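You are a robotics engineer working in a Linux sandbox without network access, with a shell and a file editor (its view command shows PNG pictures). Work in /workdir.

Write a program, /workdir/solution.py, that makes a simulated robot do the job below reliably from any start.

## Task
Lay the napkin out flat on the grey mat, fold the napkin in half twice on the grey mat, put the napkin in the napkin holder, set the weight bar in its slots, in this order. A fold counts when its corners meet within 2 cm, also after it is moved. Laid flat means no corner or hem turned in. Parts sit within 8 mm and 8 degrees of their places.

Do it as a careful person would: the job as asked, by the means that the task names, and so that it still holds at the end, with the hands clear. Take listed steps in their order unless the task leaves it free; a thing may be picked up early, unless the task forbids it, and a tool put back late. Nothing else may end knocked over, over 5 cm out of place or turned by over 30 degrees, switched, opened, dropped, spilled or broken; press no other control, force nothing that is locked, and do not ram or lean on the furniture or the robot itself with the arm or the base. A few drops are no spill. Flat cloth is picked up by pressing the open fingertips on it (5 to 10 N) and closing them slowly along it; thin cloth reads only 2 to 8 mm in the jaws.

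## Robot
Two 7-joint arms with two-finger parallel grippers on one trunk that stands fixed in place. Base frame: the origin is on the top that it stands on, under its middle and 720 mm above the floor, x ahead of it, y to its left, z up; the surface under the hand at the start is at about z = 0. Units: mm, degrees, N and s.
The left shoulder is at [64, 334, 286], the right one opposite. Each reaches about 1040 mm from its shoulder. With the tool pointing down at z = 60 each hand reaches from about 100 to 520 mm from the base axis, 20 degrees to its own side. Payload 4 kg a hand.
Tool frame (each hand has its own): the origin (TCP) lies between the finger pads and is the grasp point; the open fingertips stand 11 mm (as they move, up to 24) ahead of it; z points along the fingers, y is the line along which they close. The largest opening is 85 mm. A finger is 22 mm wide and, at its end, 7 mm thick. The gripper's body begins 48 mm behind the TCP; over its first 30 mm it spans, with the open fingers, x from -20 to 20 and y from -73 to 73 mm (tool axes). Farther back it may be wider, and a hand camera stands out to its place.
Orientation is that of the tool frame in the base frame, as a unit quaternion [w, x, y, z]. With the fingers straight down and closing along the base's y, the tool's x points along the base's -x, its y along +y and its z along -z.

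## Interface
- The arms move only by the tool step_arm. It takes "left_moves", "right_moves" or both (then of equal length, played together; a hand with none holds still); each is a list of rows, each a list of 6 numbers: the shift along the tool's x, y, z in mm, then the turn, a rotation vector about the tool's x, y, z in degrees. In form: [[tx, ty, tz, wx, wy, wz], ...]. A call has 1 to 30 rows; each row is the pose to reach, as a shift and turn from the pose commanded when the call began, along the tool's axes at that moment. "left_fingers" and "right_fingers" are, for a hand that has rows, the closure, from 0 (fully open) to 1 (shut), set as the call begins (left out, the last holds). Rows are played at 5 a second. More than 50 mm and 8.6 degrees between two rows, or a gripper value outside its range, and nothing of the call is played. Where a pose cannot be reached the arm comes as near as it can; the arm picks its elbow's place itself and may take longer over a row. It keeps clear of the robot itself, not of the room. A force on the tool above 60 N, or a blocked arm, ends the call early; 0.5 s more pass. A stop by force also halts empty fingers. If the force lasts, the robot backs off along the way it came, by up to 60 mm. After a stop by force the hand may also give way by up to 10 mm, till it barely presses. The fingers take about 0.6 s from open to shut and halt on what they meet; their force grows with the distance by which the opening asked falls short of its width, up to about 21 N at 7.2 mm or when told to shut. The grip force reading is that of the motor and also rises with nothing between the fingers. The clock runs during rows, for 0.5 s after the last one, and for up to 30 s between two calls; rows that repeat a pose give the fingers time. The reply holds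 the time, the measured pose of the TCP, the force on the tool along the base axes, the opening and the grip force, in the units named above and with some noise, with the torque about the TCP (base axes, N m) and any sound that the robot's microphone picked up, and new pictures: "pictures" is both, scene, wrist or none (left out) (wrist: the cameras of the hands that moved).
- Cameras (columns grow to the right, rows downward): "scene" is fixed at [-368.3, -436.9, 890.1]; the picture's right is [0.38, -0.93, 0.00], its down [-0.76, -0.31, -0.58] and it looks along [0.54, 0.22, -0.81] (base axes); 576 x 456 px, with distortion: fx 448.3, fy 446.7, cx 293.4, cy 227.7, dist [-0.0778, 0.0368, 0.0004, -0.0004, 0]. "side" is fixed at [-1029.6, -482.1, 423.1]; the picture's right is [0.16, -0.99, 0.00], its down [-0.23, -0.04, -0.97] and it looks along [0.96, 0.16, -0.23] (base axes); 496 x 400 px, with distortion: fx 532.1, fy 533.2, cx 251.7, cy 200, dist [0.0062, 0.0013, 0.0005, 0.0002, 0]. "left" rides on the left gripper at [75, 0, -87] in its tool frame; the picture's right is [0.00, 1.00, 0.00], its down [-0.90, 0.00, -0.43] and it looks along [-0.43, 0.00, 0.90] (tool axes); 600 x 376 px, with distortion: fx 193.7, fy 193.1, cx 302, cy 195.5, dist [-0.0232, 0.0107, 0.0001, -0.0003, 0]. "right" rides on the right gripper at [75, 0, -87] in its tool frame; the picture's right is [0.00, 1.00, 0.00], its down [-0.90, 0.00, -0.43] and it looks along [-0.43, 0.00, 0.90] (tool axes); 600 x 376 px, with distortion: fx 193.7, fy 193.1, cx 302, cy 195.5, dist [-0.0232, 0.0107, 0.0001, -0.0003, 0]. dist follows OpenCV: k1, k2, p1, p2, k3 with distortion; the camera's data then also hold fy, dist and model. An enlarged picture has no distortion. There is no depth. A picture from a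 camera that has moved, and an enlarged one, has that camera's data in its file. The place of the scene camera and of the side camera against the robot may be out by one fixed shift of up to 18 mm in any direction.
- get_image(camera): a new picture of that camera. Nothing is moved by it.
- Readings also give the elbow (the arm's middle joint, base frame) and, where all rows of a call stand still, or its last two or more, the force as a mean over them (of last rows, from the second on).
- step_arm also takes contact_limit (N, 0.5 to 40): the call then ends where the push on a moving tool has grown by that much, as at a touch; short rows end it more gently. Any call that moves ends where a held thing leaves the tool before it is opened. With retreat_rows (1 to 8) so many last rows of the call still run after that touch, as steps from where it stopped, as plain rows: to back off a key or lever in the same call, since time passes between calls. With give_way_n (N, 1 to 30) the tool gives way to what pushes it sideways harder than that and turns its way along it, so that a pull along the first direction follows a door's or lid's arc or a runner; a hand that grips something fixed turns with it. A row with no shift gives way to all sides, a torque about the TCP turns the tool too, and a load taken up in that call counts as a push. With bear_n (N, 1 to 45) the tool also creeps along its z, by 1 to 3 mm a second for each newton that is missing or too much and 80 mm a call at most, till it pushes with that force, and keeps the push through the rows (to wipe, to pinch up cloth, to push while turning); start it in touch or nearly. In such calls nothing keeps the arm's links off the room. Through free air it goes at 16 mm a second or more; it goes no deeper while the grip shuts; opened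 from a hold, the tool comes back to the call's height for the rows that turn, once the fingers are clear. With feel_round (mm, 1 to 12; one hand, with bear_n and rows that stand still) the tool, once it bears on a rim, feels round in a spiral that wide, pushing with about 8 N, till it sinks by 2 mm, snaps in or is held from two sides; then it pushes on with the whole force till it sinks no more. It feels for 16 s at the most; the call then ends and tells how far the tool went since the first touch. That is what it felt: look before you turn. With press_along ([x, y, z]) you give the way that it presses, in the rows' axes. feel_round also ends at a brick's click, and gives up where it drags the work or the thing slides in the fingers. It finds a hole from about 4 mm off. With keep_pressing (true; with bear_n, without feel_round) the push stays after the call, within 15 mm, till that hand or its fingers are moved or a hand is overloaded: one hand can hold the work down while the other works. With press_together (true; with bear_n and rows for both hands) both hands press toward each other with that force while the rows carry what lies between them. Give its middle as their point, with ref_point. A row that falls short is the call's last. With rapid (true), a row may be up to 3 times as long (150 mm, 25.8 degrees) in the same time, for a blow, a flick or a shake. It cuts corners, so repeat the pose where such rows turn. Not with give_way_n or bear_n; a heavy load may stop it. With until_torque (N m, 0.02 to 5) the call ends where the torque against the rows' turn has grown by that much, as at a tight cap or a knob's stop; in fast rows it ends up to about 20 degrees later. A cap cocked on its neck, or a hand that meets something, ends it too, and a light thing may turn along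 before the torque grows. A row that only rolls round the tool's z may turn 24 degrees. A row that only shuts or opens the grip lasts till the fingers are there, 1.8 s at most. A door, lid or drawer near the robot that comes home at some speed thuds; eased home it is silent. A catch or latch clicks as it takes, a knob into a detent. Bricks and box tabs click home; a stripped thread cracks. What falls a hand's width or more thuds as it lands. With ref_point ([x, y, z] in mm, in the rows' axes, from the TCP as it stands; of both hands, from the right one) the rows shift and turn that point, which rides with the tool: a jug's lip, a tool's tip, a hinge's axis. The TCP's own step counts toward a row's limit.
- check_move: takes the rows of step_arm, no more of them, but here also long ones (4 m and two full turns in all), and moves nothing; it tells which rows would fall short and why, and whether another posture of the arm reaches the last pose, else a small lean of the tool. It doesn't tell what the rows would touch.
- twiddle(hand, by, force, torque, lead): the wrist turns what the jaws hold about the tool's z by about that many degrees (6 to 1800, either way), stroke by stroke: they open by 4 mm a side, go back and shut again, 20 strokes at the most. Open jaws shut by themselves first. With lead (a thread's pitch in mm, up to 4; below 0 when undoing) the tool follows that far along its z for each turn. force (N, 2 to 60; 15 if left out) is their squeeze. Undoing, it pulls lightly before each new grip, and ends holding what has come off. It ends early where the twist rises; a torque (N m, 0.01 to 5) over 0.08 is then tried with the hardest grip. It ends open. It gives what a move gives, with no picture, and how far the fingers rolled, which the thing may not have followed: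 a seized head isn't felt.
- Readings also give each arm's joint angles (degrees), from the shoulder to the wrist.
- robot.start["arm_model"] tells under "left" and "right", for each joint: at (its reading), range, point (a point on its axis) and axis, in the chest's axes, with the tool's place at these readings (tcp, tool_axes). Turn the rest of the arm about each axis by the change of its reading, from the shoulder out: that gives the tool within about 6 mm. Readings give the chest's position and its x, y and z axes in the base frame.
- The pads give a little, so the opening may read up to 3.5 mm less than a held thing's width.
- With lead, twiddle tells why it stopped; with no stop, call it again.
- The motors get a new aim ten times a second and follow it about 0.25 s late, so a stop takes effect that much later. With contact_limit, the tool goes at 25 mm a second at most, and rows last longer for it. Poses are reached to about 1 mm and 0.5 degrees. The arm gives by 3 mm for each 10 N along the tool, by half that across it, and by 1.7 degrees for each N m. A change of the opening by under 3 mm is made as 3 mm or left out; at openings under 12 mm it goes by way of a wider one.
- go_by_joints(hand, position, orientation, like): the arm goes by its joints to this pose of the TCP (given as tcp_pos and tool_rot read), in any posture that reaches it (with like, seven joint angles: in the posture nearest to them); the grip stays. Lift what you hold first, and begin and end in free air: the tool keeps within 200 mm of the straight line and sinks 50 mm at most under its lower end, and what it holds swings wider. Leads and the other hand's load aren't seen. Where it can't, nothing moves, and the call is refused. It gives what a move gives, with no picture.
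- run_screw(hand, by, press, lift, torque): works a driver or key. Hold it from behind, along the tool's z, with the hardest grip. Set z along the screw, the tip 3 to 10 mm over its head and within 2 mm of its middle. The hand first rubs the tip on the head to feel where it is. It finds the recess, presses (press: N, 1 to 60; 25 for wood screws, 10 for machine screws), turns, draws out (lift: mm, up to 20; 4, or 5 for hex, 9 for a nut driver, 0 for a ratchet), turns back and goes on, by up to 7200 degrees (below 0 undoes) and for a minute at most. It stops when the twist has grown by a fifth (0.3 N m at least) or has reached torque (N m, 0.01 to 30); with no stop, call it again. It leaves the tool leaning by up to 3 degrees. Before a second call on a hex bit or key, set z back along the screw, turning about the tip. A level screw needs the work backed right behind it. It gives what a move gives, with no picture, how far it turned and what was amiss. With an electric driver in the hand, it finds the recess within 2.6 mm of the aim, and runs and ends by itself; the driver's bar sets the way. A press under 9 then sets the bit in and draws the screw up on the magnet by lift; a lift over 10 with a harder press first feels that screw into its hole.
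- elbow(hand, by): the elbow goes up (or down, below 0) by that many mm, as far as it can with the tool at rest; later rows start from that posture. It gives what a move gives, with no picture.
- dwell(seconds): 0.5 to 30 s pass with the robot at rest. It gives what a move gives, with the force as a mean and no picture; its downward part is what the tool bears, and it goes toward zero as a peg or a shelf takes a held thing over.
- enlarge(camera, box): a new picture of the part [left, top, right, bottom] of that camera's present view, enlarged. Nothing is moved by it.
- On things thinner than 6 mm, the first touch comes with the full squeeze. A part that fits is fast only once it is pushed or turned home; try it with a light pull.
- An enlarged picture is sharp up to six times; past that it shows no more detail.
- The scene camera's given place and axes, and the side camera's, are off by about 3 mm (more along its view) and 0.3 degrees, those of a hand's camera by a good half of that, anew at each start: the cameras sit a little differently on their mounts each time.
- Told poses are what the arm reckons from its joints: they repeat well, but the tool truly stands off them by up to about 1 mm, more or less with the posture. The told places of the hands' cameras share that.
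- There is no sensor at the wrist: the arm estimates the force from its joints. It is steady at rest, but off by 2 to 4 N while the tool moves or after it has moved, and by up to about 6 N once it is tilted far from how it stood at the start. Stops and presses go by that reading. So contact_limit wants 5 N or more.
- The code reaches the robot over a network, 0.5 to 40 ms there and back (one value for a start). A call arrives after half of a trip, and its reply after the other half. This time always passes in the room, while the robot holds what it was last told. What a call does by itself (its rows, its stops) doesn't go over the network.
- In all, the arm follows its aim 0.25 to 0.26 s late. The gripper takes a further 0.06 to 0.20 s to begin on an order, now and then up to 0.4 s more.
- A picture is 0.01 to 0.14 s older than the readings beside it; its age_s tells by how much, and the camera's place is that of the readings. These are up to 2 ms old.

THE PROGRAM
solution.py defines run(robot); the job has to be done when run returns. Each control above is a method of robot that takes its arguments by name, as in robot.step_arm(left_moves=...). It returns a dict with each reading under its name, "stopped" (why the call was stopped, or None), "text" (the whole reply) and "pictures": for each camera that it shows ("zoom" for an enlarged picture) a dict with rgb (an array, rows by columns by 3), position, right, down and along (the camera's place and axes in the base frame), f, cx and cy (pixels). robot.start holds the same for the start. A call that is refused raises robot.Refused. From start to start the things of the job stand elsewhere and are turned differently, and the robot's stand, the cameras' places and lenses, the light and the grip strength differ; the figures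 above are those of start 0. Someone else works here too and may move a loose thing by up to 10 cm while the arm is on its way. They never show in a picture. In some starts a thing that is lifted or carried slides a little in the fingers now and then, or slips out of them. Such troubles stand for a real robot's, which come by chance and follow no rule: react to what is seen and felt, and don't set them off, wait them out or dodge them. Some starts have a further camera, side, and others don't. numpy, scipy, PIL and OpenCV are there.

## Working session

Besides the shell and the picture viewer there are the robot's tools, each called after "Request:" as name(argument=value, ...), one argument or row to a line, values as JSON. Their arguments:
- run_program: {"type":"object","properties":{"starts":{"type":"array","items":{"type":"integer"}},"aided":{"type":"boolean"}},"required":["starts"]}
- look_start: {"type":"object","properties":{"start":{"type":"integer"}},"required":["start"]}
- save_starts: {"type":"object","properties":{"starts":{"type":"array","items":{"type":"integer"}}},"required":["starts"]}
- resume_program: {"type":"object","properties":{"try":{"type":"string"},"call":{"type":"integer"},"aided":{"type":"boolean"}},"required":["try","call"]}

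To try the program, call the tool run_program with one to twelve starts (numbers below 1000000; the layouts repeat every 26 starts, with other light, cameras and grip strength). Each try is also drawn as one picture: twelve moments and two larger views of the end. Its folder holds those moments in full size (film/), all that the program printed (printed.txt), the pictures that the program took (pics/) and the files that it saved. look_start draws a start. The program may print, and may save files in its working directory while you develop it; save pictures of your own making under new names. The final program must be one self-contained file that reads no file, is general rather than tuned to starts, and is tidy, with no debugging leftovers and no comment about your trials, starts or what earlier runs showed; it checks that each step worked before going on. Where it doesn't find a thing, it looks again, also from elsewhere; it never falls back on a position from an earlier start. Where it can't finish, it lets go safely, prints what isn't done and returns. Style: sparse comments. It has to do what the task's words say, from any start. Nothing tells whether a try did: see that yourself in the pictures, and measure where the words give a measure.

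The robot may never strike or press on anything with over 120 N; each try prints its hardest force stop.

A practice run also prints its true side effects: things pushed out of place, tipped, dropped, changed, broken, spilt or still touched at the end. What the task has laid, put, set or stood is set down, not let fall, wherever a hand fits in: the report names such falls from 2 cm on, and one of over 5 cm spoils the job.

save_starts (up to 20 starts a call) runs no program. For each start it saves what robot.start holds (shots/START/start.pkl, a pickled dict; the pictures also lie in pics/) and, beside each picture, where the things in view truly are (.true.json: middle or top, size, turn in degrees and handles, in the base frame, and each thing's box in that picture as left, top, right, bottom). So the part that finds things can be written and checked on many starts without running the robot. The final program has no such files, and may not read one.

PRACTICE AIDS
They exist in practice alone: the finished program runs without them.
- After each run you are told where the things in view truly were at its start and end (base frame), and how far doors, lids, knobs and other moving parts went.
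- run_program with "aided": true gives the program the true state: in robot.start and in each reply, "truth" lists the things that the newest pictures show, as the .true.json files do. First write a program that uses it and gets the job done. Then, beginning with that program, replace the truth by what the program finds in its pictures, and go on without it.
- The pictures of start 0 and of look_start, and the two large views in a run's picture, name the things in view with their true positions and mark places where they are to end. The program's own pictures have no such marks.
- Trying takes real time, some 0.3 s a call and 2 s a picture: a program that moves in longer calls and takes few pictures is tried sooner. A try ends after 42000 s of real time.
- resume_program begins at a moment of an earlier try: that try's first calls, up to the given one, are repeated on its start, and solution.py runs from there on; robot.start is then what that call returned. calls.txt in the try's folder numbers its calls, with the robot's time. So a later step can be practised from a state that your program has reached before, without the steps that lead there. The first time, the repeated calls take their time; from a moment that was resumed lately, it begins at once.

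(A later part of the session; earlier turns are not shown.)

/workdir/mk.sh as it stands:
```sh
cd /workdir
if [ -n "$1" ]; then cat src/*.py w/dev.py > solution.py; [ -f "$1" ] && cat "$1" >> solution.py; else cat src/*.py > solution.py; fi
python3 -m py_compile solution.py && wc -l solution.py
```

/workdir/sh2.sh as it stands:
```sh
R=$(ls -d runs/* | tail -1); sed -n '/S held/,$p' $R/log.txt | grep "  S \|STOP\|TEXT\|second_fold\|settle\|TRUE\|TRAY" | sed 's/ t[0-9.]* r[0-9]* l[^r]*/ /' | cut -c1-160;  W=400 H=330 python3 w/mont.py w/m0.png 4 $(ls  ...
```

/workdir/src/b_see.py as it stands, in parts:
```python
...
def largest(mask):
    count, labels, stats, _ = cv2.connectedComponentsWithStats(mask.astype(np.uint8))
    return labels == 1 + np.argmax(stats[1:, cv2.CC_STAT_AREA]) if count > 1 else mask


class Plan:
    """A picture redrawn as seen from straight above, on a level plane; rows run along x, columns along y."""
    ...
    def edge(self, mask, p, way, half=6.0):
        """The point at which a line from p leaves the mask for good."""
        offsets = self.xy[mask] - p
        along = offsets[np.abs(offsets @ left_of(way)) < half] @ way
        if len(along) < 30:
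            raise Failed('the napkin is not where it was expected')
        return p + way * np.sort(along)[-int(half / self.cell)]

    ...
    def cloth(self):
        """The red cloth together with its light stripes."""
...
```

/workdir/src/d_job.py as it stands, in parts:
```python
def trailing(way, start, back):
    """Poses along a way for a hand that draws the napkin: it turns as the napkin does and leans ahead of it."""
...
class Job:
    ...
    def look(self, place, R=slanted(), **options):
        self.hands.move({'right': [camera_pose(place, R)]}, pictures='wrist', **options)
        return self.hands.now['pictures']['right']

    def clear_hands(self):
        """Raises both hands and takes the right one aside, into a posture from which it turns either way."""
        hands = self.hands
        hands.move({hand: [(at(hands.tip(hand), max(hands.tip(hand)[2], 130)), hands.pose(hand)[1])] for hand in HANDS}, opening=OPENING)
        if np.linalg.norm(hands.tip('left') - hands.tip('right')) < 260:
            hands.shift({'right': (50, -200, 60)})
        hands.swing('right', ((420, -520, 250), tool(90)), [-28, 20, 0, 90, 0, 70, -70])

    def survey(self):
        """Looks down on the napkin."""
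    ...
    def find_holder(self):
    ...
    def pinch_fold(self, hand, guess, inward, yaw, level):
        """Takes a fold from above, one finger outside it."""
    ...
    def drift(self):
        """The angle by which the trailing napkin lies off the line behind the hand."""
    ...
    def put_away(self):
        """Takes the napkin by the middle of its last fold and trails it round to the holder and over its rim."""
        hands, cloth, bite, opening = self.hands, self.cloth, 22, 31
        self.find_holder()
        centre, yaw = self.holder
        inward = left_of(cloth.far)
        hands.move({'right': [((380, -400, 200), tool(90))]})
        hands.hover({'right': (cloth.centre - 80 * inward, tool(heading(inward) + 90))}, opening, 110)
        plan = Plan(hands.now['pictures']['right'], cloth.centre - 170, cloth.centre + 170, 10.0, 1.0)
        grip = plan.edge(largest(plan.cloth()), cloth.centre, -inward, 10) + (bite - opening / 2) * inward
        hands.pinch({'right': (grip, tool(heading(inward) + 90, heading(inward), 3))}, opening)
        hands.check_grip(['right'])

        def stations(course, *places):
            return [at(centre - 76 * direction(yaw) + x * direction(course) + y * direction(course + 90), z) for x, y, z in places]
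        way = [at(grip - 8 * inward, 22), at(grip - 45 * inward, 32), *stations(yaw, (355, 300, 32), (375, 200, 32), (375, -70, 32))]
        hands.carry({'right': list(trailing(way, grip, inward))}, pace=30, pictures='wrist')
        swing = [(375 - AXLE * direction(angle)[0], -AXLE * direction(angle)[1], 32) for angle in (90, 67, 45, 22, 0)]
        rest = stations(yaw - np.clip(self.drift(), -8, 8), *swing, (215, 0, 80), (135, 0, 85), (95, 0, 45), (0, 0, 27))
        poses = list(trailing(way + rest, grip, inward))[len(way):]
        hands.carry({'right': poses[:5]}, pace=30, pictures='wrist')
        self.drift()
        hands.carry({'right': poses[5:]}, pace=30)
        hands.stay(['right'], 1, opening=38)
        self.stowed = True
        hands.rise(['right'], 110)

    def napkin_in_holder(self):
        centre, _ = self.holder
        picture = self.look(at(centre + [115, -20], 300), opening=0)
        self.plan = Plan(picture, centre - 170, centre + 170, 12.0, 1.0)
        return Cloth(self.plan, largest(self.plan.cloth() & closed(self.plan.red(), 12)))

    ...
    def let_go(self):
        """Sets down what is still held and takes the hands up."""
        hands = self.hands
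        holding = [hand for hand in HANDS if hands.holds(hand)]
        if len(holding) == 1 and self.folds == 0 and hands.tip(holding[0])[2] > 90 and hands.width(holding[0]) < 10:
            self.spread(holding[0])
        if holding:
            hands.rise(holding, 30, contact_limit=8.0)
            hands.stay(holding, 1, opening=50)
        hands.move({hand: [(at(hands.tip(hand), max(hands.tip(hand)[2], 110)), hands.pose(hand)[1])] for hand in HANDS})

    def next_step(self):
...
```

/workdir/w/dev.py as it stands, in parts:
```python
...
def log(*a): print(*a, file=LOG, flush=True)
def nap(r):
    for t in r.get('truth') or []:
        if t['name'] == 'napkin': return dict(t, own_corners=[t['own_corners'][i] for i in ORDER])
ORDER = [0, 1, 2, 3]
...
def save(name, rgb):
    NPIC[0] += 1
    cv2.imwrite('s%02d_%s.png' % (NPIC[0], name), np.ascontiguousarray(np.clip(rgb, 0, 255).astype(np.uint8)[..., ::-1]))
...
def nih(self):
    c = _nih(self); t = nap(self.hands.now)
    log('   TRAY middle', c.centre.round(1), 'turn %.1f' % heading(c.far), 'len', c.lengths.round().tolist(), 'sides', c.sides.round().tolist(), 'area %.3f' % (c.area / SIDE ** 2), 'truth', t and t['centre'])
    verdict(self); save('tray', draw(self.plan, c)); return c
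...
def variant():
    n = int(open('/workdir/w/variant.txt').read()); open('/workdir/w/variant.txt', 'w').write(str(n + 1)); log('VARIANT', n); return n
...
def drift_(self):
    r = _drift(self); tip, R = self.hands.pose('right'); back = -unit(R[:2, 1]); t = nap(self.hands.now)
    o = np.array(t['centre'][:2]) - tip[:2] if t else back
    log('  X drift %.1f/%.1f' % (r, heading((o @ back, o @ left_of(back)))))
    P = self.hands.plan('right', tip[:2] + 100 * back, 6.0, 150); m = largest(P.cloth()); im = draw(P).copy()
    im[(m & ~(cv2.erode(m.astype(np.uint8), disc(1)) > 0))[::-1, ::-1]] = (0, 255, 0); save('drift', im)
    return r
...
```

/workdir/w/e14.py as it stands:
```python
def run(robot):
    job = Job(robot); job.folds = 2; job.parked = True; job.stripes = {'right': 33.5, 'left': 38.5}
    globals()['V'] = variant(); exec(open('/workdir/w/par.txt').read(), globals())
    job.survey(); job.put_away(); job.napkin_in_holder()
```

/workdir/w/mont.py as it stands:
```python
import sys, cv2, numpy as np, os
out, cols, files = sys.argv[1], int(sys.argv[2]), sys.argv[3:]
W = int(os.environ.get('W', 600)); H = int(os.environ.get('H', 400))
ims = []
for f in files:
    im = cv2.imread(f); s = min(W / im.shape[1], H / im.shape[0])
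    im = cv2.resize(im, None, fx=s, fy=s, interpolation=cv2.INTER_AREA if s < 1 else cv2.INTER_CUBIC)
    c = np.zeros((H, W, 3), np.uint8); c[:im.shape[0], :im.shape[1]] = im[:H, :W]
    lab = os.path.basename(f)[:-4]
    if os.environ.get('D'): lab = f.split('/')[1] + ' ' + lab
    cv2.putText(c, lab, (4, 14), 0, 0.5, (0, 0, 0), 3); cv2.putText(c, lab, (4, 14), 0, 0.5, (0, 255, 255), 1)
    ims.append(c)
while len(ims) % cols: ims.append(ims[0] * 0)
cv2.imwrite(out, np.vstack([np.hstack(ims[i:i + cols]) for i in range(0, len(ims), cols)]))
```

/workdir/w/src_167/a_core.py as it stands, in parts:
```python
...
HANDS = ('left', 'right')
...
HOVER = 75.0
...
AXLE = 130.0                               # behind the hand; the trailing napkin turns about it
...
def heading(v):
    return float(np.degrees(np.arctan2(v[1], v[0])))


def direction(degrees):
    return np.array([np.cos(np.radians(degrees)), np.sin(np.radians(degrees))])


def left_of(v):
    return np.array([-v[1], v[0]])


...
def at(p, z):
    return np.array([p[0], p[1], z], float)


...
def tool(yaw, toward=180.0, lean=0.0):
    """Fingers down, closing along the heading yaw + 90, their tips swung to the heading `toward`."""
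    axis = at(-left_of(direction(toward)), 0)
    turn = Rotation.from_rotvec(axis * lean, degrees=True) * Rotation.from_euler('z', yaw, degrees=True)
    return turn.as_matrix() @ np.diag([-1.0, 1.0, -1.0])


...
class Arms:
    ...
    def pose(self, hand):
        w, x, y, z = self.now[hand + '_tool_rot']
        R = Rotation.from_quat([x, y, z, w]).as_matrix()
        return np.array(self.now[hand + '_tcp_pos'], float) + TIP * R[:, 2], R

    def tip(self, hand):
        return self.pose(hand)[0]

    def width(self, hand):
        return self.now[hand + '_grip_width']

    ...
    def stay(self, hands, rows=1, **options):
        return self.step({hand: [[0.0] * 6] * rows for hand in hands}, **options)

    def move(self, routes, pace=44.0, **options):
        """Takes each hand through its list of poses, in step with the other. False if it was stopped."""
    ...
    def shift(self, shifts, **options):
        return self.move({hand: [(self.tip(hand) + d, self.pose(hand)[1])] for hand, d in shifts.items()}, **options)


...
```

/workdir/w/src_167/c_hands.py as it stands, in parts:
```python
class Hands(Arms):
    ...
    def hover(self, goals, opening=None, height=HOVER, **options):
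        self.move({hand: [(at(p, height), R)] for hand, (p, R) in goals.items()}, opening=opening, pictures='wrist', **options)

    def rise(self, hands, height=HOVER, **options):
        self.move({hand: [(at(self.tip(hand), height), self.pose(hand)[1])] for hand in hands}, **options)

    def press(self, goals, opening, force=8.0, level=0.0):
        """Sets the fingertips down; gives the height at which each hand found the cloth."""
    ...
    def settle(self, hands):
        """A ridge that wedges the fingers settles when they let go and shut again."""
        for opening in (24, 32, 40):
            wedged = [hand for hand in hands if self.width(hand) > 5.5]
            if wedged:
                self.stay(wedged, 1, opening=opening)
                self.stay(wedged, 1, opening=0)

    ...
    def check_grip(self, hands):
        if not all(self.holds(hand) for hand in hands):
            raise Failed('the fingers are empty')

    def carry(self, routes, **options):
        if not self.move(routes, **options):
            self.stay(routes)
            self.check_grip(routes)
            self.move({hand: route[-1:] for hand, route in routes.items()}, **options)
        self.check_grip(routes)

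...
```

View /workdir/w/m0.png

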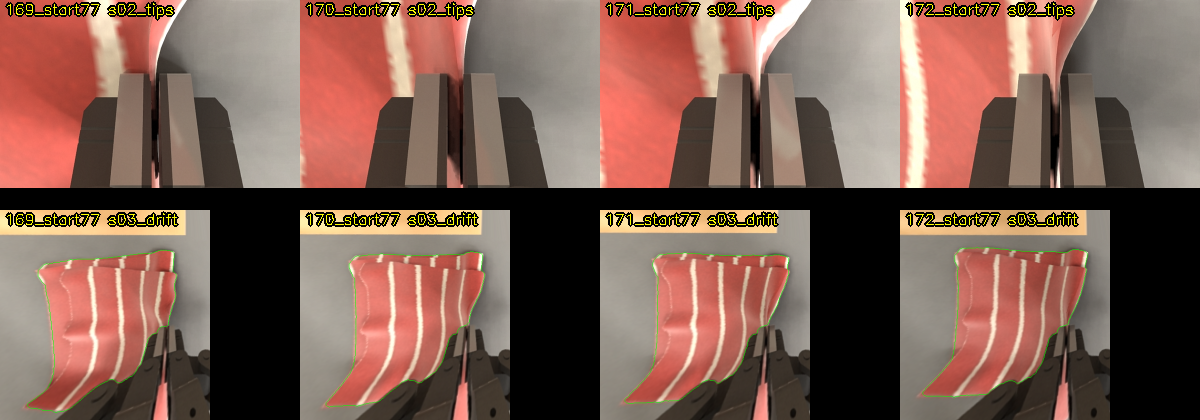

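```bash
cd /workdir && cat > w/e15.py <<'E'

def ramp(onward, p, z, opening):
    R = tool(heading(onward) + 90, heading(onward), 47)
    return at(p, z + 6) + opening / 2 * R[:, 1] * np.sign(R[2, 1]), R

def run(robot):
    job = self = Job(robot); job.folds = 2; job.parked = True; job.stripes = {'right': 33.5, 'left': 38.5}
    V = variant(); G = dict(globals(), V=V); exec(open('/workdir/w/par.txt').read(), G)
    back, lift, depth, low, full = G['PAR']
    hands = job.hands; cloth = job.survey(); onward = inward = left_of(cloth.far); far = cloth.far; yaw = heading(onward)
    def show(tag, pic=True):
        hands.stay(HANDS, pictures='wrist')
        c = np.array(nap(hands.now)['own_corners'], float); print(tag, str((c[1:] - c[0]).astype(int).tolist()).replace(' ', ''), 'w', hands.width('left'), hands.width('right'), 'c0', c[0].astype(int)[:2], end='; ')
        if pic: save('v' + tag, hands.now['pictures']['right']['rgb'][60:340, 100:500])
    print(G['PAR'])
    if full: self.find_holder()
    crease = cloth.square[1]
    hands.move({'left': [((330, -40, 120), tool(90))], 'right': [((420, -400, 150), tool(135))]}, opening=70)
    hands.move({'left': [(at(crease + 50 * onward + 6 * far, HOVER), tool(yaw))],
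                'right': [ramp(onward, crease + 75 * far - 70 * onward, 30, 64)]}, pictures='wrist', opening=64)
    show('pre', False)
    grip = self.pinch_fold('left', crease + back * onward, far, yaw, 8.0)
    start = grip + 30 * far + ((crease - grip) @ onward + depth) * onward
    hands.carry({'left': [(at(grip, 30), tool(yaw)), (at(grip + 3 * far, lift), tool(yaw, yaw + 180, 18))]}, pace=15)
    hands.move({'right': [ramp(onward, start - 52 * onward, 3, 64)]}, pace=25); show('up')
    hands.move({'right': [ramp(onward, start - 7 * onward, 3, 64)]}, pace=15)
    middle = cloth.square[1:3].mean(0) + depth * onward
    hands.move({'right': [ramp(onward, middle, 2, 44)], 'left': [(at(grip, 28), tool(yaw, yaw + 180, 10))]}, opening={'left': 0, 'right': 44}, pace=15); show('in')
    hands.move({'right': [ramp(onward, middle, 3, 24)], 'left': [(at(grip - 4 * far, 14), tool(yaw))]}, opening={'left': 0, 'right': 24})
    hands.move({'right': [ramp(onward, middle, 3, 0)]}, opening=0)
    hands.stay(['left'], 1, opening=40)
    hands.move({'left': [(at(grip, 70), tool(yaw)), ((330, 20, 200), tool(90))]}); show('held')
    grip = middle
    if not full:
        way = [at(grip - 8 * inward, low), at(grip - 260 * inward, low)]
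        hands.carry({'right': list(trailing(way, grip, inward))}, pace=30, pictures='wrist'); show('trail')
        print('drift %.1f' % job.drift()); return
    centre, yaw = self.holder
    def stations(course, *places):
        return [at(centre - (96 - depth) * direction(yaw) + x * direction(course) + y * direction(course + 90), z) for x, y, z in places]
    way = [at(grip - 8 * inward, low), *stations(yaw, (355, 300, low), (375, 200, low), (375, -70, low))]
    hands.carry({'right': list(trailing(way, grip, inward))}, pace=30, pictures='wrist'); d = self.drift(); print('drift %.1f' % d)
    swing = [(375 - AXLE * direction(angle)[0], -AXLE * direction(angle)[1], low) for angle in (90, 67, 45, 22, 0)]
    rest = stations(yaw - np.clip(d, -G.get('CLIP', 0), G.get('CLIP', 0)), *swing, *G['END'])
    poses = list(trailing(way + rest, grip, inward))[len(way):]
    hands.carry({'right': poses[:5]}, pace=30, pictures='wrist'); print('drift %.1f' % self.drift()); show('swung', False)
    hands.carry({'right': poses[5:]}, pace=30); show('end')
    hands.stay(['right'], 1, opening=38)
    hands.shift({'right': at(-22 * direction(yaw), 22)}); hands.rise(['right'], 110)
    c = self.napkin_in_holder(); show('tray', False); print('turn %.1f' % heading(c.far))
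E
cat > w/par.txt <<'E'
PAR = [(30, 55, 27, 24, True)][V % 1]
END = (215, 0, 75), (135, 0, 80), (95, 0, 45), (0, 0, 22)
E
echo 0 > w/variant.txt; sh mk.sh w/e15.py
```

```text
1419 solution.py
```

Request:
resume_program(
  try="168_start77",
  call=125,
  aided=true,
)

```text
start 77: the program crashed; ended at 258 s after 8 calls; force stops 0; side effects: none; picture: runs/173_start77/film.png
truly, at the start (base frame, mm): napkin middle [247.0, -68.0, 10.0], its own corners [[165.0, 106.0, 1.0], [92.0, -159.0, 2.0], [211.0, -177.0, 2.0], [344.0, 56.0, 4.0]], 53% lying open; grey mat top [182.0, -180.0, 0.0], turned -90.0 degrees; napkin holder top [100.0, -580.0, 4.0], turned -90.0 degrees; weight bar middle [290.0, -459.0, 17.0], turned -103.0 degrees
truly, at the end (base frame, mm): napkin middle [316.0, -20.0, 4.0], its own corners [[409.0, 64.0, 1.0], [406.0, 60.0, 8.0], [408.0, 64.0, 6.0], [415.0, 65.0, 1.0]], 26% lying open; grey mat top [182.0, -180.0, 0.0], turned -90.0 degrees; napkin holder top [100.0, -580.0, 4.0], turned -90.0 degrees; weight bar middle [598.0, -571.0, 17.0], turned 90.0 degrees; plate rack leaflet middle [404.0, 120.0, -172.0], turned -90.0 degrees; fittings case leaflet middle [404.0, -480.0, -172.0], turned -90.0 degrees; napkin holder middle [100.0, -580.0, 21.0], turned -90.0 degrees
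(30, 55, 27, 24, True)
Traceback (most recent call last):
  File "solution.py", line 1388, in run
    hands.move({'left': [(at(crease + 50 * onward + 6 * far, HOVER), tool(yaw))],
    ~~~~~~~~~~^^^^^^^^^^^^^^^^^^^^^^^^^^^^^^^^^^^^^^^^^^^^^^^^^^^^^^^^^^^^^^^^^^^
  File "solution.py", line 157, in move
    raise Failed('an arm could not reach its place')
<run_path>.Failed: an arm could not reach its place
```

```bash
cd /workdir && d=$(ls -d runs/* | tail -1); D=1 W=320 H=224 python3 w/mont.py w/m0.png 4 $d/s*_v*.png $d/s*_drift.png $d/s*_tray.png $d/s*_letgo.png 2>&1 | tail -1
```

```text
AttributeError: 'NoneType' object has no attribute 'shape'
```

View /workdir/w/m0.png

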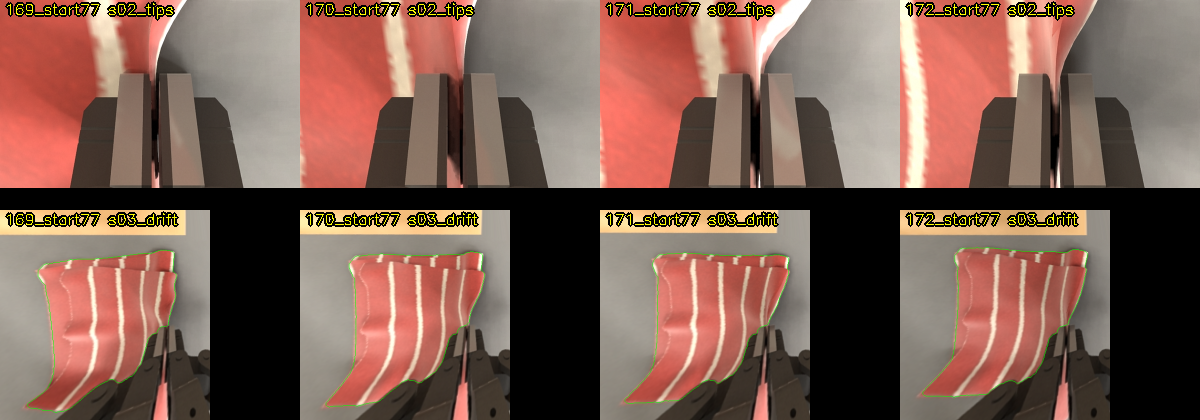

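```bash
cd /workdir && tail -4 runs/173_start77/log.txt | cut -c1-330; grep -B2 -A3 -m1 "TEXT" runs/168_start83/log.txt | cut -c1-230
```

```text
   LOCATE HOLDER z20 score 0.48 [  96.9 -579.5] 0.00
run:18           t255.8 r23 l[329,-39,119] F[-1,0,1] w70.4 r[420,-399,151] F[0,-2,-1] w70.1 | [[409,64,1],[406,60,8],[408,64,6],[415,65,1]] 0.26 32.0
run:8            t258.3 r25 l[235,-50,81] F[0,-1,2] w64.3 r[307,-201,76] F[1,-1,0] w64.0 | [[409,64,1],[406,60,8],[408,64,6],[415,65,1]] 0.26 32.0
    TEXT right hand out of reach, approached as far as the arm can: row 7 (row 7: joint 4 at its end (1 is at the shoulder); short by 18.0 mm and 4.0 degrees)
rise:2           t257.5 r870 l[380,-10,396] F[1,0,1] w85.1 r[21,-529,110] F[0,2,1] w38.3 | [[195,-611,5],[175,-606,11],[193,-605,12],[197,-613,5]] 0.26 36.0
look:13          t258.8 r871 l[380,-10,396] F[1,0,1] w85.1 r[80,-535,127] F[0,1,2] w0.0 | [[195,-611,5],[175,-606,11],[193,-605,12],[197,-613,5]] 0.26 36.0
    TEXT right hand out of reach, approached as far as the arm can: row 4 (row 4: joint 1, 4 at its end (1 is at the shoulder); short by 7.0 mm and 3.0 degrees)
   LETGO an arm could not reach its place
let_go:1         t259.6 r873 l[380,-10,396] F[1,0,1] w85.1 r[80,-535,128] F[1,2,2] w0.0 | [[195,-611,5],[175,-606,11],[193,-605,12],[197,-613,5]] 0.26 36.0
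look:9           t260.4 r874 l[380,-10,396] F[1,0,1] w85.1 r[85,-536,130] F[0,1,2] w0.0 | [[195,-611,5],[175,-606,11],[193,-605,12],[197,-613,5]] 0.26 36.0
```

```bash
cd /workdir && python3 - <<'E'
s=open('w/e15.py').read()
s=s.replace("ramp(onward, crease + 75 * far - 70 * onward","ramp(enter, crease + 85 * far - 70 * onward").replace("ramp(onward, start - 52 * onward","ramp(enter, start - 52 * enter").replace("ramp(onward, start - 7 * onward","ramp(enter, start - 7 * enter").replace("ramp(onward, middle","ramp(take, middle")
s=s.replace("    crease = cloth.square[1]\n","    crease = cloth.square[1]; enter, take = direction(yaw + 24), direction(yaw + 10)\n")
s=s.replace("start = grip + 30 * far","start = grip + 34 * far")
open('w/e15.py','w').write(s)
E
echo 0 > w/variant.txt; sh mk.sh w/e15.py; cat > w/v.sh <<'E'
cd /workdir; d=$(ls -d runs/* | tail -${1:-1}); D=1 W=320 H=224 python3 w/mont.py w/m0.png 4 $(for r in $d; do ls $r/s*.png | grep "${2:-_v\|drift\|tray\|letgo}"; done); for r in $d; do grep "TEXT\|STOP" $r/log.txt | cut -c1-200; done
E
```

```text
1419 solution.py
```

Request:
resume_program(
  try="168_start77",
  call=125,
  aided=true,
)

```text
start 77: the program ran to its end; ended at 298 s after 35 calls; force stops 0; side effects: none; picture: runs/174_start77/film.png
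truly, at the start (base frame, mm): napkin middle [247.0, -68.0, 10.0], its own corners [[165.0, 106.0, 1.0], [92.0, -159.0, 2.0], [211.0, -177.0, 2.0], [344.0, 56.0, 4.0]], 53% lying open; grey mat top [182.0, -180.0, 0.0], turned -90.0 degrees; napkin holder top [100.0, -580.0, 4.0], turned -90.0 degrees; weight bar middle [290.0, -459.0, 17.0], turned -103.0 degrees
truly, at the end (base frame, mm): napkin middle [82.0, -580.0, 9.0], its own corners [[154.0, -686.0, 6.0], [115.0, -680.0, 9.0], [155.0, -685.0, 15.0], [155.0, -693.0, 6.0]], 26% lying open; grey mat top [182.0, -180.0, 0.0], turned -90.0 degrees; napkin holder top [100.0, -580.0, 4.0], turned -90.0 degrees; weight bar middle [598.0, -571.0, 17.0], turned 90.0 degrees; napkin holder middle [100.0, -580.0, 21.0], turned -90.0 degrees
(30, 55, 27, 24, True)
pre [[-3,-4,7],[-1,0,5],[6,1,0]] w 64.3 64.0 c0 [409  64]; up [[-7,-24,5],[-1,-1,8],[6,1,0]] w 1.6 64.0 c0 [399  45]; in [[-4,-30,4],[-1,-1,9],[7,1,0]] w 1.6 44.0 c0 [396  59]; held [[-2,-39,5],[-1,-1,9],[6,1,0]] w 39.7 2.4 c0 [401  59]; drift 3.6
drift 6.0
swung [[-38,6,4],[0,1,9],[1,-7,0]] w 39.7 2.4 c0 [ 398 -682]; end [[-39,7,4],[1,0,9],[1,-7,1]] w 39.7 2.4 c0 [ 154 -686]; tray [[-39,6,3],[1,1,9],[1,-7,0]] w 39.7 0.0 c0 [ 154 -686]; turn -12.6
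```

```bash
sh /workdir/w/v.sh
```

```text
(no output)
```

View /workdir/w/m0.png

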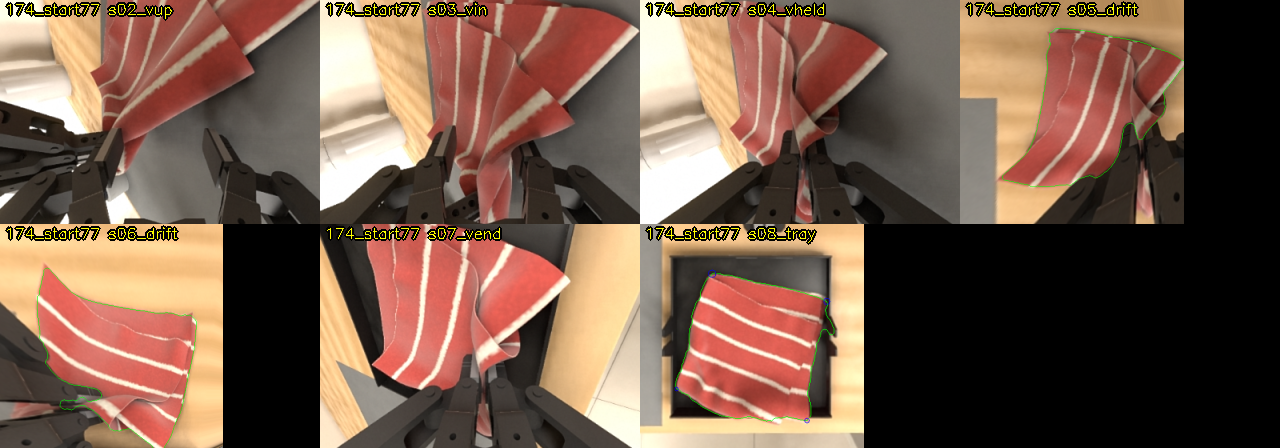

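```bash
cd /workdir && cat > w/e15.py <<'E'

def run(robot):
    job = self = Job(robot); job.folds = 2; job.parked = True; job.stripes = {'right': 33.5, 'left': 38.5}
    V = variant(); G = dict(globals(), V=V); exec(open('/workdir/w/par.txt').read(), G)
    lean, bite, opening = G['PAR']; low = 32
    hands = job.hands; cloth = job.survey(); inward = left_of(cloth.far)
    def show(tag):
        c = np.array(nap(hands.now)['own_corners'], float); print(tag, str((c[1:] - c[0]).astype(int).tolist()).replace(' ', ''), 'w', hands.width('right'), end='; ')
    self.find_holder(); centre, yaw = self.holder
    hands.move({'right': [((380, -400, 200), tool(90))]})
    hands.hover({'right': (cloth.centre - 80 * inward, tool(heading(inward) + 90))}, opening, 110)
    print(G['PAR'], end=' '); show('pre')
    plan = Plan(hands.now['pictures']['right'], cloth.centre - 170, cloth.centre + 170, 10.0, 1.0)
    grip = plan.edge(largest(plan.cloth()), cloth.centre, -inward, 10) + (bite - opening / 2) * inward
    goals = {'right': (grip, tool(heading(inward) + 90, heading(inward), lean))}
    hands.press(goals, opening)
    hands.stay(goals, 1, bear_n=8.0, opening=0, pictures='wrist'); show('pinch')
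    hands.settle(goals)
    def stations(course, *places):
        return [at(centre - 76 * direction(yaw) + x * direction(course) + y * direction(course + 90), z) for x, y, z in places]
    way = [at(grip - 8 * inward, 22), at(grip - 45 * inward, low), *stations(yaw, (355, 300, low), (375, 200, low), (375, -70, low))]
    hands.carry({'right': list(trailing(way, grip, inward))}, pace=30, pictures='wrist'); d = self.drift(); print('drift %.1f' % d, end=' ')
    swing = [(375 - AXLE * direction(angle)[0], -AXLE * direction(angle)[1], low) for angle in (90, 67, 45, 22, 0)]
    rest = stations(yaw - np.clip(d, -G.get('CLIP', 0), G.get('CLIP', 0)), *swing, *G['END'])
    poses = list(trailing(way + rest, grip, inward))[len(way):]
    hands.carry({'right': poses}, pace=30, pictures='wrist'); show('end')
    hands.stay(['right'], 1, opening=38); hands.rise(['right'], 110)
    c = self.napkin_in_holder(); print('turn %.1f' % heading(c.far), nap(hands.now)['centre'])
E
cat > w/par.txt <<'E'
PAR = [(10, 32, 44), (17, 31, 43), (10, 39, 51)][V % 3]
END = (215, 0, 80), (135, 0, 85), (95, 0, 45), (0, 0, 27)
CLIP = 6
E
echo 0 > w/variant.txt; sh mk.sh w/e15.py
```

```text
1397 solution.py
```

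Request:
resume_program(
  try="168_start77",
  call=125,
  aided=true,
)

```text
start 77: the program ran to its end; ended at 280 s after 17 calls; force stops 0; side effects: none; picture: runs/175_start77/film.png
truly, at the start (base frame, mm): napkin middle [247.0, -68.0, 10.0], its own corners [[165.0, 106.0, 1.0], [92.0, -159.0, 2.0], [211.0, -177.0, 2.0], [344.0, 56.0, 4.0]], 53% lying open; grey mat top [182.0, -180.0, 0.0], turned -90.0 degrees; napkin holder top [100.0, -580.0, 4.0], turned -90.0 degrees; weight bar middle [290.0, -459.0, 17.0], turned -103.0 degrees
truly, at the end (base frame, mm): napkin middle [104.0, -580.0, 8.0], its own corners [[201.0, -670.0, 6.0], [169.0, -669.0, 10.0], [192.0, -669.0, 12.0], [195.0, -677.0, 6.0]], 27% lying open; grey mat top [182.0, -180.0, 0.0], turned -90.0 degrees; napkin holder top [100.0, -580.0, 4.0], turned -90.0 degrees; weight bar middle [598.0, -571.0, 17.0], turned 90.0 degrees; napkin holder middle [100.0, -580.0, 21.0], turned -90.0 degrees
(10, 32, 44) pre [[-3,-4,7],[-1,0,5],[6,1,0]] w 44.5; pinch [[-5,-17,7],[-1,-1,7],[6,1,0]] w 3.2; drift 7.6 end [[-33,1,4],[-9,1,6],[-6,-7,0]] w 1.9; turn -1.7 [104.0, -580.0, 8.0]
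```

Request:
resume_program(
  try="168_start77",
  call=125,
  aided=true,
)

```text
start 77: the program ran to its end; ended at 280 s after 17 calls; force stops 0; side effects: none; picture: runs/176_start77/film.png
truly, at the start (base frame, mm): napkin middle [247.0, -68.0, 10.0], its own corners [[165.0, 106.0, 1.0], [92.0, -159.0, 2.0], [211.0, -177.0, 2.0], [344.0, 56.0, 4.0]], 53% lying open; grey mat top [182.0, -180.0, 0.0], turned -90.0 degrees; napkin holder top [100.0, -580.0, 4.0], turned -90.0 degrees; weight bar middle [290.0, -459.0, 17.0], turned -103.0 degrees
truly, at the end (base frame, mm): napkin middle [99.0, -581.0, 8.0], its own corners [[194.0, -673.0, 6.0], [168.0, -670.0, 11.0], [187.0, -671.0, 12.0], [190.0, -680.0, 7.0]], 26% lying open; grey mat top [182.0, -180.0, 0.0], turned -90.0 degrees; napkin holder top [100.0, -580.0, 4.0], turned -90.0 degrees; weight bar middle [598.0, -571.0, 17.0], turned 90.0 degrees; napkin holder middle [100.0, -580.0, 21.0], turned -90.0 degrees
(17, 31, 43) pre [[-3,-4,7],[-1,0,5],[6,1,0]] w 43.2; pinch [[-4,-19,7],[-1,-3,7],[6,0,0]] w 1.9; drift 7.2 end [[-26,3,4],[-6,2,6],[-3,-6,1]] w 1.9; turn -2.2 [99.0, -581.0, 8.0]
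```

Request:
resume_program(
  try="168_start77",
  call=125,
  aided=true,
)

```text
start 77: the program ran to its end; ended at 280 s after 17 calls; force stops 0; side effects: none; picture: runs/177_start77/film.png
truly, at the start (base frame, mm): napkin middle [247.0, -68.0, 10.0], its own corners [[165.0, 106.0, 1.0], [92.0, -159.0, 2.0], [211.0, -177.0, 2.0], [344.0, 56.0, 4.0]], 53% lying open; grey mat top [182.0, -180.0, 0.0], turned -90.0 degrees; napkin holder top [100.0, -580.0, 4.0], turned -90.0 degrees; weight bar middle [290.0, -459.0, 17.0], turned -103.0 degrees
truly, at the end (base frame, mm): napkin middle [97.0, -575.0, 8.0], its own corners [[198.0, -659.0, 5.0], [173.0, -658.0, 11.0], [192.0, -658.0, 12.0], [195.0, -666.0, 6.0]], 27% lying open; grey mat top [182.0, -180.0, 0.0], turned -90.0 degrees; napkin holder top [100.0, -580.0, 4.0], turned -90.0 degrees; weight bar middle [598.0, -571.0, 17.0], turned 90.0 degrees; napkin holder middle [100.0, -580.0, 21.0], turned -90.0 degrees
(10, 39, 51) pre [[-3,-4,7],[-1,0,5],[6,1,0]] w 51.2; pinch [[-3,-15,7],[-1,-1,7],[6,1,0]] w 2.4; drift 11.8 end [[-25,1,5],[-5,1,7],[-3,-6,1]] w 2.4; turn 2.8 [97.0, -575.0, 8.0]
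```

Request:
resume_program(
  try="168_start87",
  call=113,
  aided=true,
)

```text
start 87: the program ran to its end; ended at 265 s after 17 calls; force stops 0; side effects: none; picture: runs/178_start87/film.png
truly, at the start (base frame, mm): napkin middle [263.0, -126.0, 12.0], its own corners [[169.0, 49.0, 1.0], [106.0, -214.0, 1.0], [229.0, -245.0, 19.0], [394.0, 11.0, 32.0]], 51% lying open; grey mat top [182.0, -180.0, 0.0], turned -90.0 degrees; napkin holder top [100.0, -580.0, 4.0], turned -90.0 degrees; weight bar middle [274.0, -534.0, 17.0], turned -89.0 degrees; napkin holder middle [100.0, -580.0, 21.0], turned -90.0 degrees
truly, at the end (base frame, mm): napkin middle [101.0, -573.0, 9.0], its own corners [[201.0, -659.0, 5.0], [167.0, -664.0, 9.0], [192.0, -658.0, 13.0], [201.0, -662.0, 5.0]], 26% lying open; grey mat top [182.0, -180.0, 0.0], turned -90.0 degrees; napkin holder top [100.0, -580.0, 4.0], turned -90.0 degrees; weight bar middle [600.0, -569.0, 17.0], turned 91.0 degrees; napkin holder middle [100.0, -580.0, 21.0], turned -90.0 degrees
(10, 32, 44) pre [[1,-6,9],[1,-2,6],[3,5,0]] w 43.6; pinch [[-1,-20,8],[0,-4,9],[3,4,0]] w 2.4; drift 9.0 end [[-34,-5,4],[-9,1,8],[0,-3,0]] w 2.4; turn 2.9 [101.0, -573.0, 9.0]
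```

Request:
resume_program(
  try="168_start87",
  call=113,
  aided=true,
)

```text
start 87: the program ran to its end; ended at 268 s after 18 calls; force stops 0; side effects: none; picture: runs/179_start87/film.png
truly, at the start (base frame, mm): napkin middle [263.0, -126.0, 12.0], its own corners [[169.0, 49.0, 1.0], [106.0, -214.0, 1.0], [229.0, -245.0, 19.0], [394.0, 11.0, 32.0]], 51% lying open; grey mat top [182.0, -180.0, 0.0], turned -90.0 degrees; napkin holder top [100.0, -580.0, 4.0], turned -90.0 degrees; weight bar middle [274.0, -534.0, 17.0], turned -89.0 degrees; napkin holder middle [100.0, -580.0, 21.0], turned -90.0 degrees
truly, at the end (base frame, mm): napkin middle [102.0, -580.0, 8.0], its own corners [[197.0, -671.0, 5.0], [167.0, -672.0, 10.0], [188.0, -669.0, 14.0], [197.0, -674.0, 5.0]], 26% lying open; grey mat top [182.0, -180.0, 0.0], turned -90.0 degrees; napkin holder top [100.0, -580.0, 4.0], turned -90.0 degrees; weight bar middle [600.0, -569.0, 17.0], turned 91.0 degrees; napkin holder middle [100.0, -580.0, 21.0], turned -90.0 degrees
(17, 31, 43) pre [[1,-6,9],[1,-2,6],[3,5,0]] w 42.9; pinch [[-1,-16,9],[0,-3,10],[2,5,0]] w 10.8; drift 6.9 end [[-30,-1,5],[-9,2,9],[0,-3,0]] w 2.4; turn -0.9 [102.0, -580.0, 8.0]
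```

Request:
resume_program(
  try="168_start87",
  call=113,
  aided=true,
)

```text
start 87: the program ran to its end; ended at 264 s after 16 calls; force stops 0; side effects: none; picture: runs/180_start87/film.png
truly, at the start (base frame, mm): napkin middle [263.0, -126.0, 12.0], its own corners [[169.0, 49.0, 1.0], [106.0, -214.0, 1.0], [229.0, -245.0, 19.0], [394.0, 11.0, 32.0]], 51% lying open; grey mat top [182.0, -180.0, 0.0], turned -90.0 degrees; napkin holder top [100.0, -580.0, 4.0], turned -90.0 degrees; weight bar middle [274.0, -534.0, 17.0], turned -89.0 degrees; napkin holder middle [100.0, -580.0, 21.0], turned -90.0 degrees
truly, at the end (base frame, mm): napkin middle [98.0, -575.0, 9.0], its own corners [[197.0, -661.0, 5.0], [171.0, -663.0, 11.0], [189.0, -660.0, 13.0], [197.0, -664.0, 5.0]], 25% lying open; grey mat top [182.0, -180.0, 0.0], turned -90.0 degrees; napkin holder top [100.0, -580.0, 4.0], turned -90.0 degrees; weight bar middle [600.0, -569.0, 17.0], turned 91.0 degrees; napkin holder middle [100.0, -580.0, 21.0], turned -90.0 degrees
(10, 39, 51) pre [[1,-6,9],[1,-2,6],[3,5,0]] w 51.7; pinch [[0,-19,9],[0,-4,10],[3,4,0]] w 2.4; drift 5.5 end [[-25,-2,6],[-7,1,8],[0,-3,0]] w 2.4; turn 3.0 [98.0, -575.0, 9.0]
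```

```bash
cd /workdir; d=$(ls -d runs/* | tail -6); D=1 W=215 H=215 python3 w/mont.py w/m0.png 6 $(for r in $d; do ls $r/s*drift.png; done; for r in $d; do ls $r/s*tray.png; done)
```

```text
(no output)
```

View /workdir/w/m0.png

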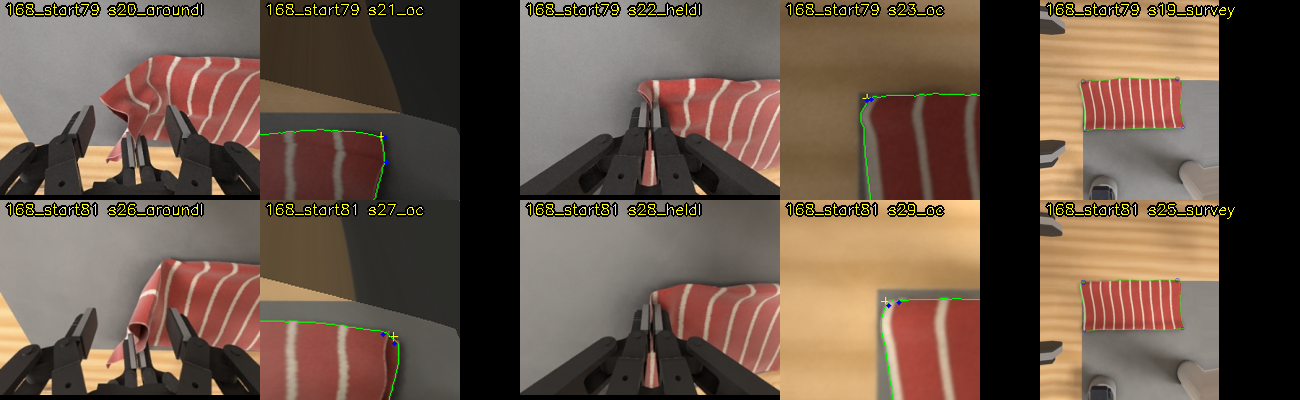

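```bash
cd /workdir && python3 - <<'E'
def sub(f, a, b):
    s=open(f).read(); assert s.count(a)==1, (f,a,s.count(a)); open(f,'w').write(s.replace(a,b))
D='src/d_job.py'
sub(D,"hands, cloth, bite, opening = self.hands, self.cloth, 22, 31","hands, cloth, bite, opening = self.hands, self.cloth, 39, 51")
sub(D,"tool(heading(inward) + 90, heading(inward), 3))}, opening)\n        hands.check_grip(['right'])","tool(heading(inward) + 90, heading(inward), 10))}, opening)\n        hands.check_grip(['right'])")
sub(D,"np.clip(self.drift(), -8, 8)","np.clip(self.drift(), -7, 7)")
sub(D,'''        poses = list(trailing(way + rest, grip, inward))[len(way):]
        hands.carry({'right': poses[:5]}, pace=30, pictures='wrist')
        self.drift()
        hands.carry({'right': poses[5:]}, pace=30)
''','''        hands.carry({'right': list(trailing(way + rest, grip, inward))[len(way):]}, pace=30)
''')
sub(D,'''        hands.rise(['right'], 110)

    def napkin_in''','''        hands.rise(['right'], 110)
        hands.shift({'right': (60, -100, 40)})

    def napkin_in''')
sub(D,'''            hands.stay(holding, 1, opening=50)
        hands.move({hand: [(at(hands.tip(hand), max(hands.tip(hand)[2], 110)), hands.pose(hand)[1])] for hand in HANDS})
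''','''            hands.stay(holding, 1, opening=50)
        self.clear_hands()
''')
E
grep "  S \|take_short\|pinch_fold" runs/168_start79/log.txt | sed 's/ r[0-9]* l/ l/; s/  */ /g' | cut -c1-210; D=1 W=260 H=200 python3 w/mont.py w/m0.png 5 $(for n in 79 81; do ls runs/168_start$n/s*_oc.png runs/168_start$n/s*_around*.png runs/168_start$n/s*_held*.png;  ls runs/168_start$n/s*_survey.png | tail -2 | head -1; done)
```

```text
take_short_:7 t183.8 l[330,-101,120] F[0,-1,0] w70.3 r[419,-399,150] F[1,2,-2] w70.3 | [[408,79,1],[405,-296,6],[419,-284,1],[405,89,1]] 0.51 16.0
take_short_:9 t186.2 l[240,-237,75] F[0,0,0] w64.4 r[314,-354,60] F[2,2,0] w64.4 | [[408,79,1],[405,-296,6],[419,-284,1],[405,89,1]] 0.51 16.0
pinch_fold:2 t187.1 l[242,-258,36] F[1,-1,0] w31.1 r[314,-354,60] F[2,2,1] w64.4 | [[408,79,1],[405,-296,6],[419,-284,1],[405,89,1]] 0.51 16.0
 P take_short_hem second_fold left -2.83 -3.00 7.2 1.9
take_short_:5 t191.7 l[246,-256,44] F[-1,-1,0] w1.9 r[314,-354,60] F[2,2,0] w64.4 | [[409,73,1],[395,-302,8],[378,-301,2],[409,73,2]] 0.48 67.0
take_short_:3 t192.8 l[246,-256,44] F[-1,-1,-1] w1.9 r[274,-306,32] F[3,1,0] w64.4 | [[409,73,1],[395,-302,8],[378,-301,2],[409,73,2]] 0.48 67.0
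take_short_:3 t193.9 l[246,-256,43] F[-1,-1,-1] w1.9 r[272,-261,32] F[3,0,1] w64.4 | [[409,73,1],[394,-302,7],[375,-301,2],[409,73,2]] 0.48 67.0
take_short_:2 t194.8 l[242,-258,28] F[-1,1,-1] w1.9 r[299,-260,25] F[4,1,-2] w44.4 | [[409,73,1],[396,-301,6],[379,-299,2],[409,73,2]] 0.48 48.0
take_short_:2 t195.8 l[237,-258,13] F[-1,-1,-2] w1.9 r[300,-267,17] F[4,2,-1] w24.4 | [[409,73,1],[395,-301,6],[379,-299,2],[409,73,2]] 0.48 29.0
take_short_:1 t197.0 l[237,-258,12] F[0,-1,-2] w1.9 r[299,-274,10] F[4,1,0] w1.9 | [[409,73,1],[393,-301,5],[379,-300,2],[409,72,2]] 0.48 29.0
take_short_:1 t198.2 l[237,-258,12] F[0,-1,-2] w40.0 r[299,-274,10] F[4,1,0] w1.9 | [[409,73,1],[393,-301,5],[379,-300,2],[409,72,2]] 0.48 35.0
take_short_:14 t201.5 l[231,-206,125] F[0,-1,-2] w64.0 r[299,-274,10] F[4,1,1] w1.9 | [[409,73,1],[393,-301,5],[379,-300,2],[409,72,2]] 0.49 26.0
take_short_:8 t203.6 l[231,-206,125] F[0,0,-2] w64.0 r[300,-240,60] F[1,0,-2] w1.9 | [[409,73,1],[387,-279,50],[376,-272,52],[409,72,2]] 0.44 88.0
take_short_:4 t205.0 l[250,-244,73] F[0,0,0] w64.0 r[299,-240,59] F[1,0,-1] w1.9 | [[409,73,1],[387,-279,50],[375,-272,52],[409,72,2]] 0.44 87.0
 S around c1-tip [87,-39,-9] c2-c1 [-12,7,2] c1-c0 [-22,-352,49] c3-c0 [0,-1,1] w 64.0 1.9 c0 [409,73,1]
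take_short_:1 t207.1 l[250,-245,74] F[0,-1,-1] w1.9 r[300,-240,59] F[1,0,-1] w1.9 | [[409,73,1],[387,-279,50],[375,-272,52],[409,72,2]] 0.44 90.0
take_short_:8 t209.4 l[239,-275,16] F[-2,-2,-2] w1.9 r[299,-274,14] F[4,2,4] w1.9 | [[408,73,1],[392,-301,6],[376,-302,8],[409,71,2]] 0.49 32.0
take_short_:1 t210.7 l[236,-274,16] F[-6,0,0] w1.9 r[303,-273,13] F[8,-1,1] w14.1 | [[408,73,1],[393,-301,6],[375,-302,3],[409,71,2]] 0.49 33.0
 S corner seen [ 393.9 -298.2] true [[393,-301,6],[375,-302,3]]
take_short_:7 t212.7 l[240,-274,18] F[-1,-1,0] w1.9 r[380,-262,14] F[2,2,0] w14.1 | [[408,73,1],[397,-282,34],[378,-290,32],[409,71,2]] 0.49 34.0
take_short_:1 t213.9 l[240,-274,18] F[-1,0,0] w1.9 r[381,-268,9] F[2,1,2] w1.9 | [[408,73,1],[399,-288,29],[379,-292,32],[409,71,2]] 0.49 34.0
 S held c1-tip [18,-20,20] c2-c1 [-20,-4,3] c1-c0 [-9,-361,28] c3-c0 [1,-3,1] w 1.9 1.9 c0 [408,73,1]
 S corner seen [410. 73.4] true [[408,73,1],[409,70,1]]
```

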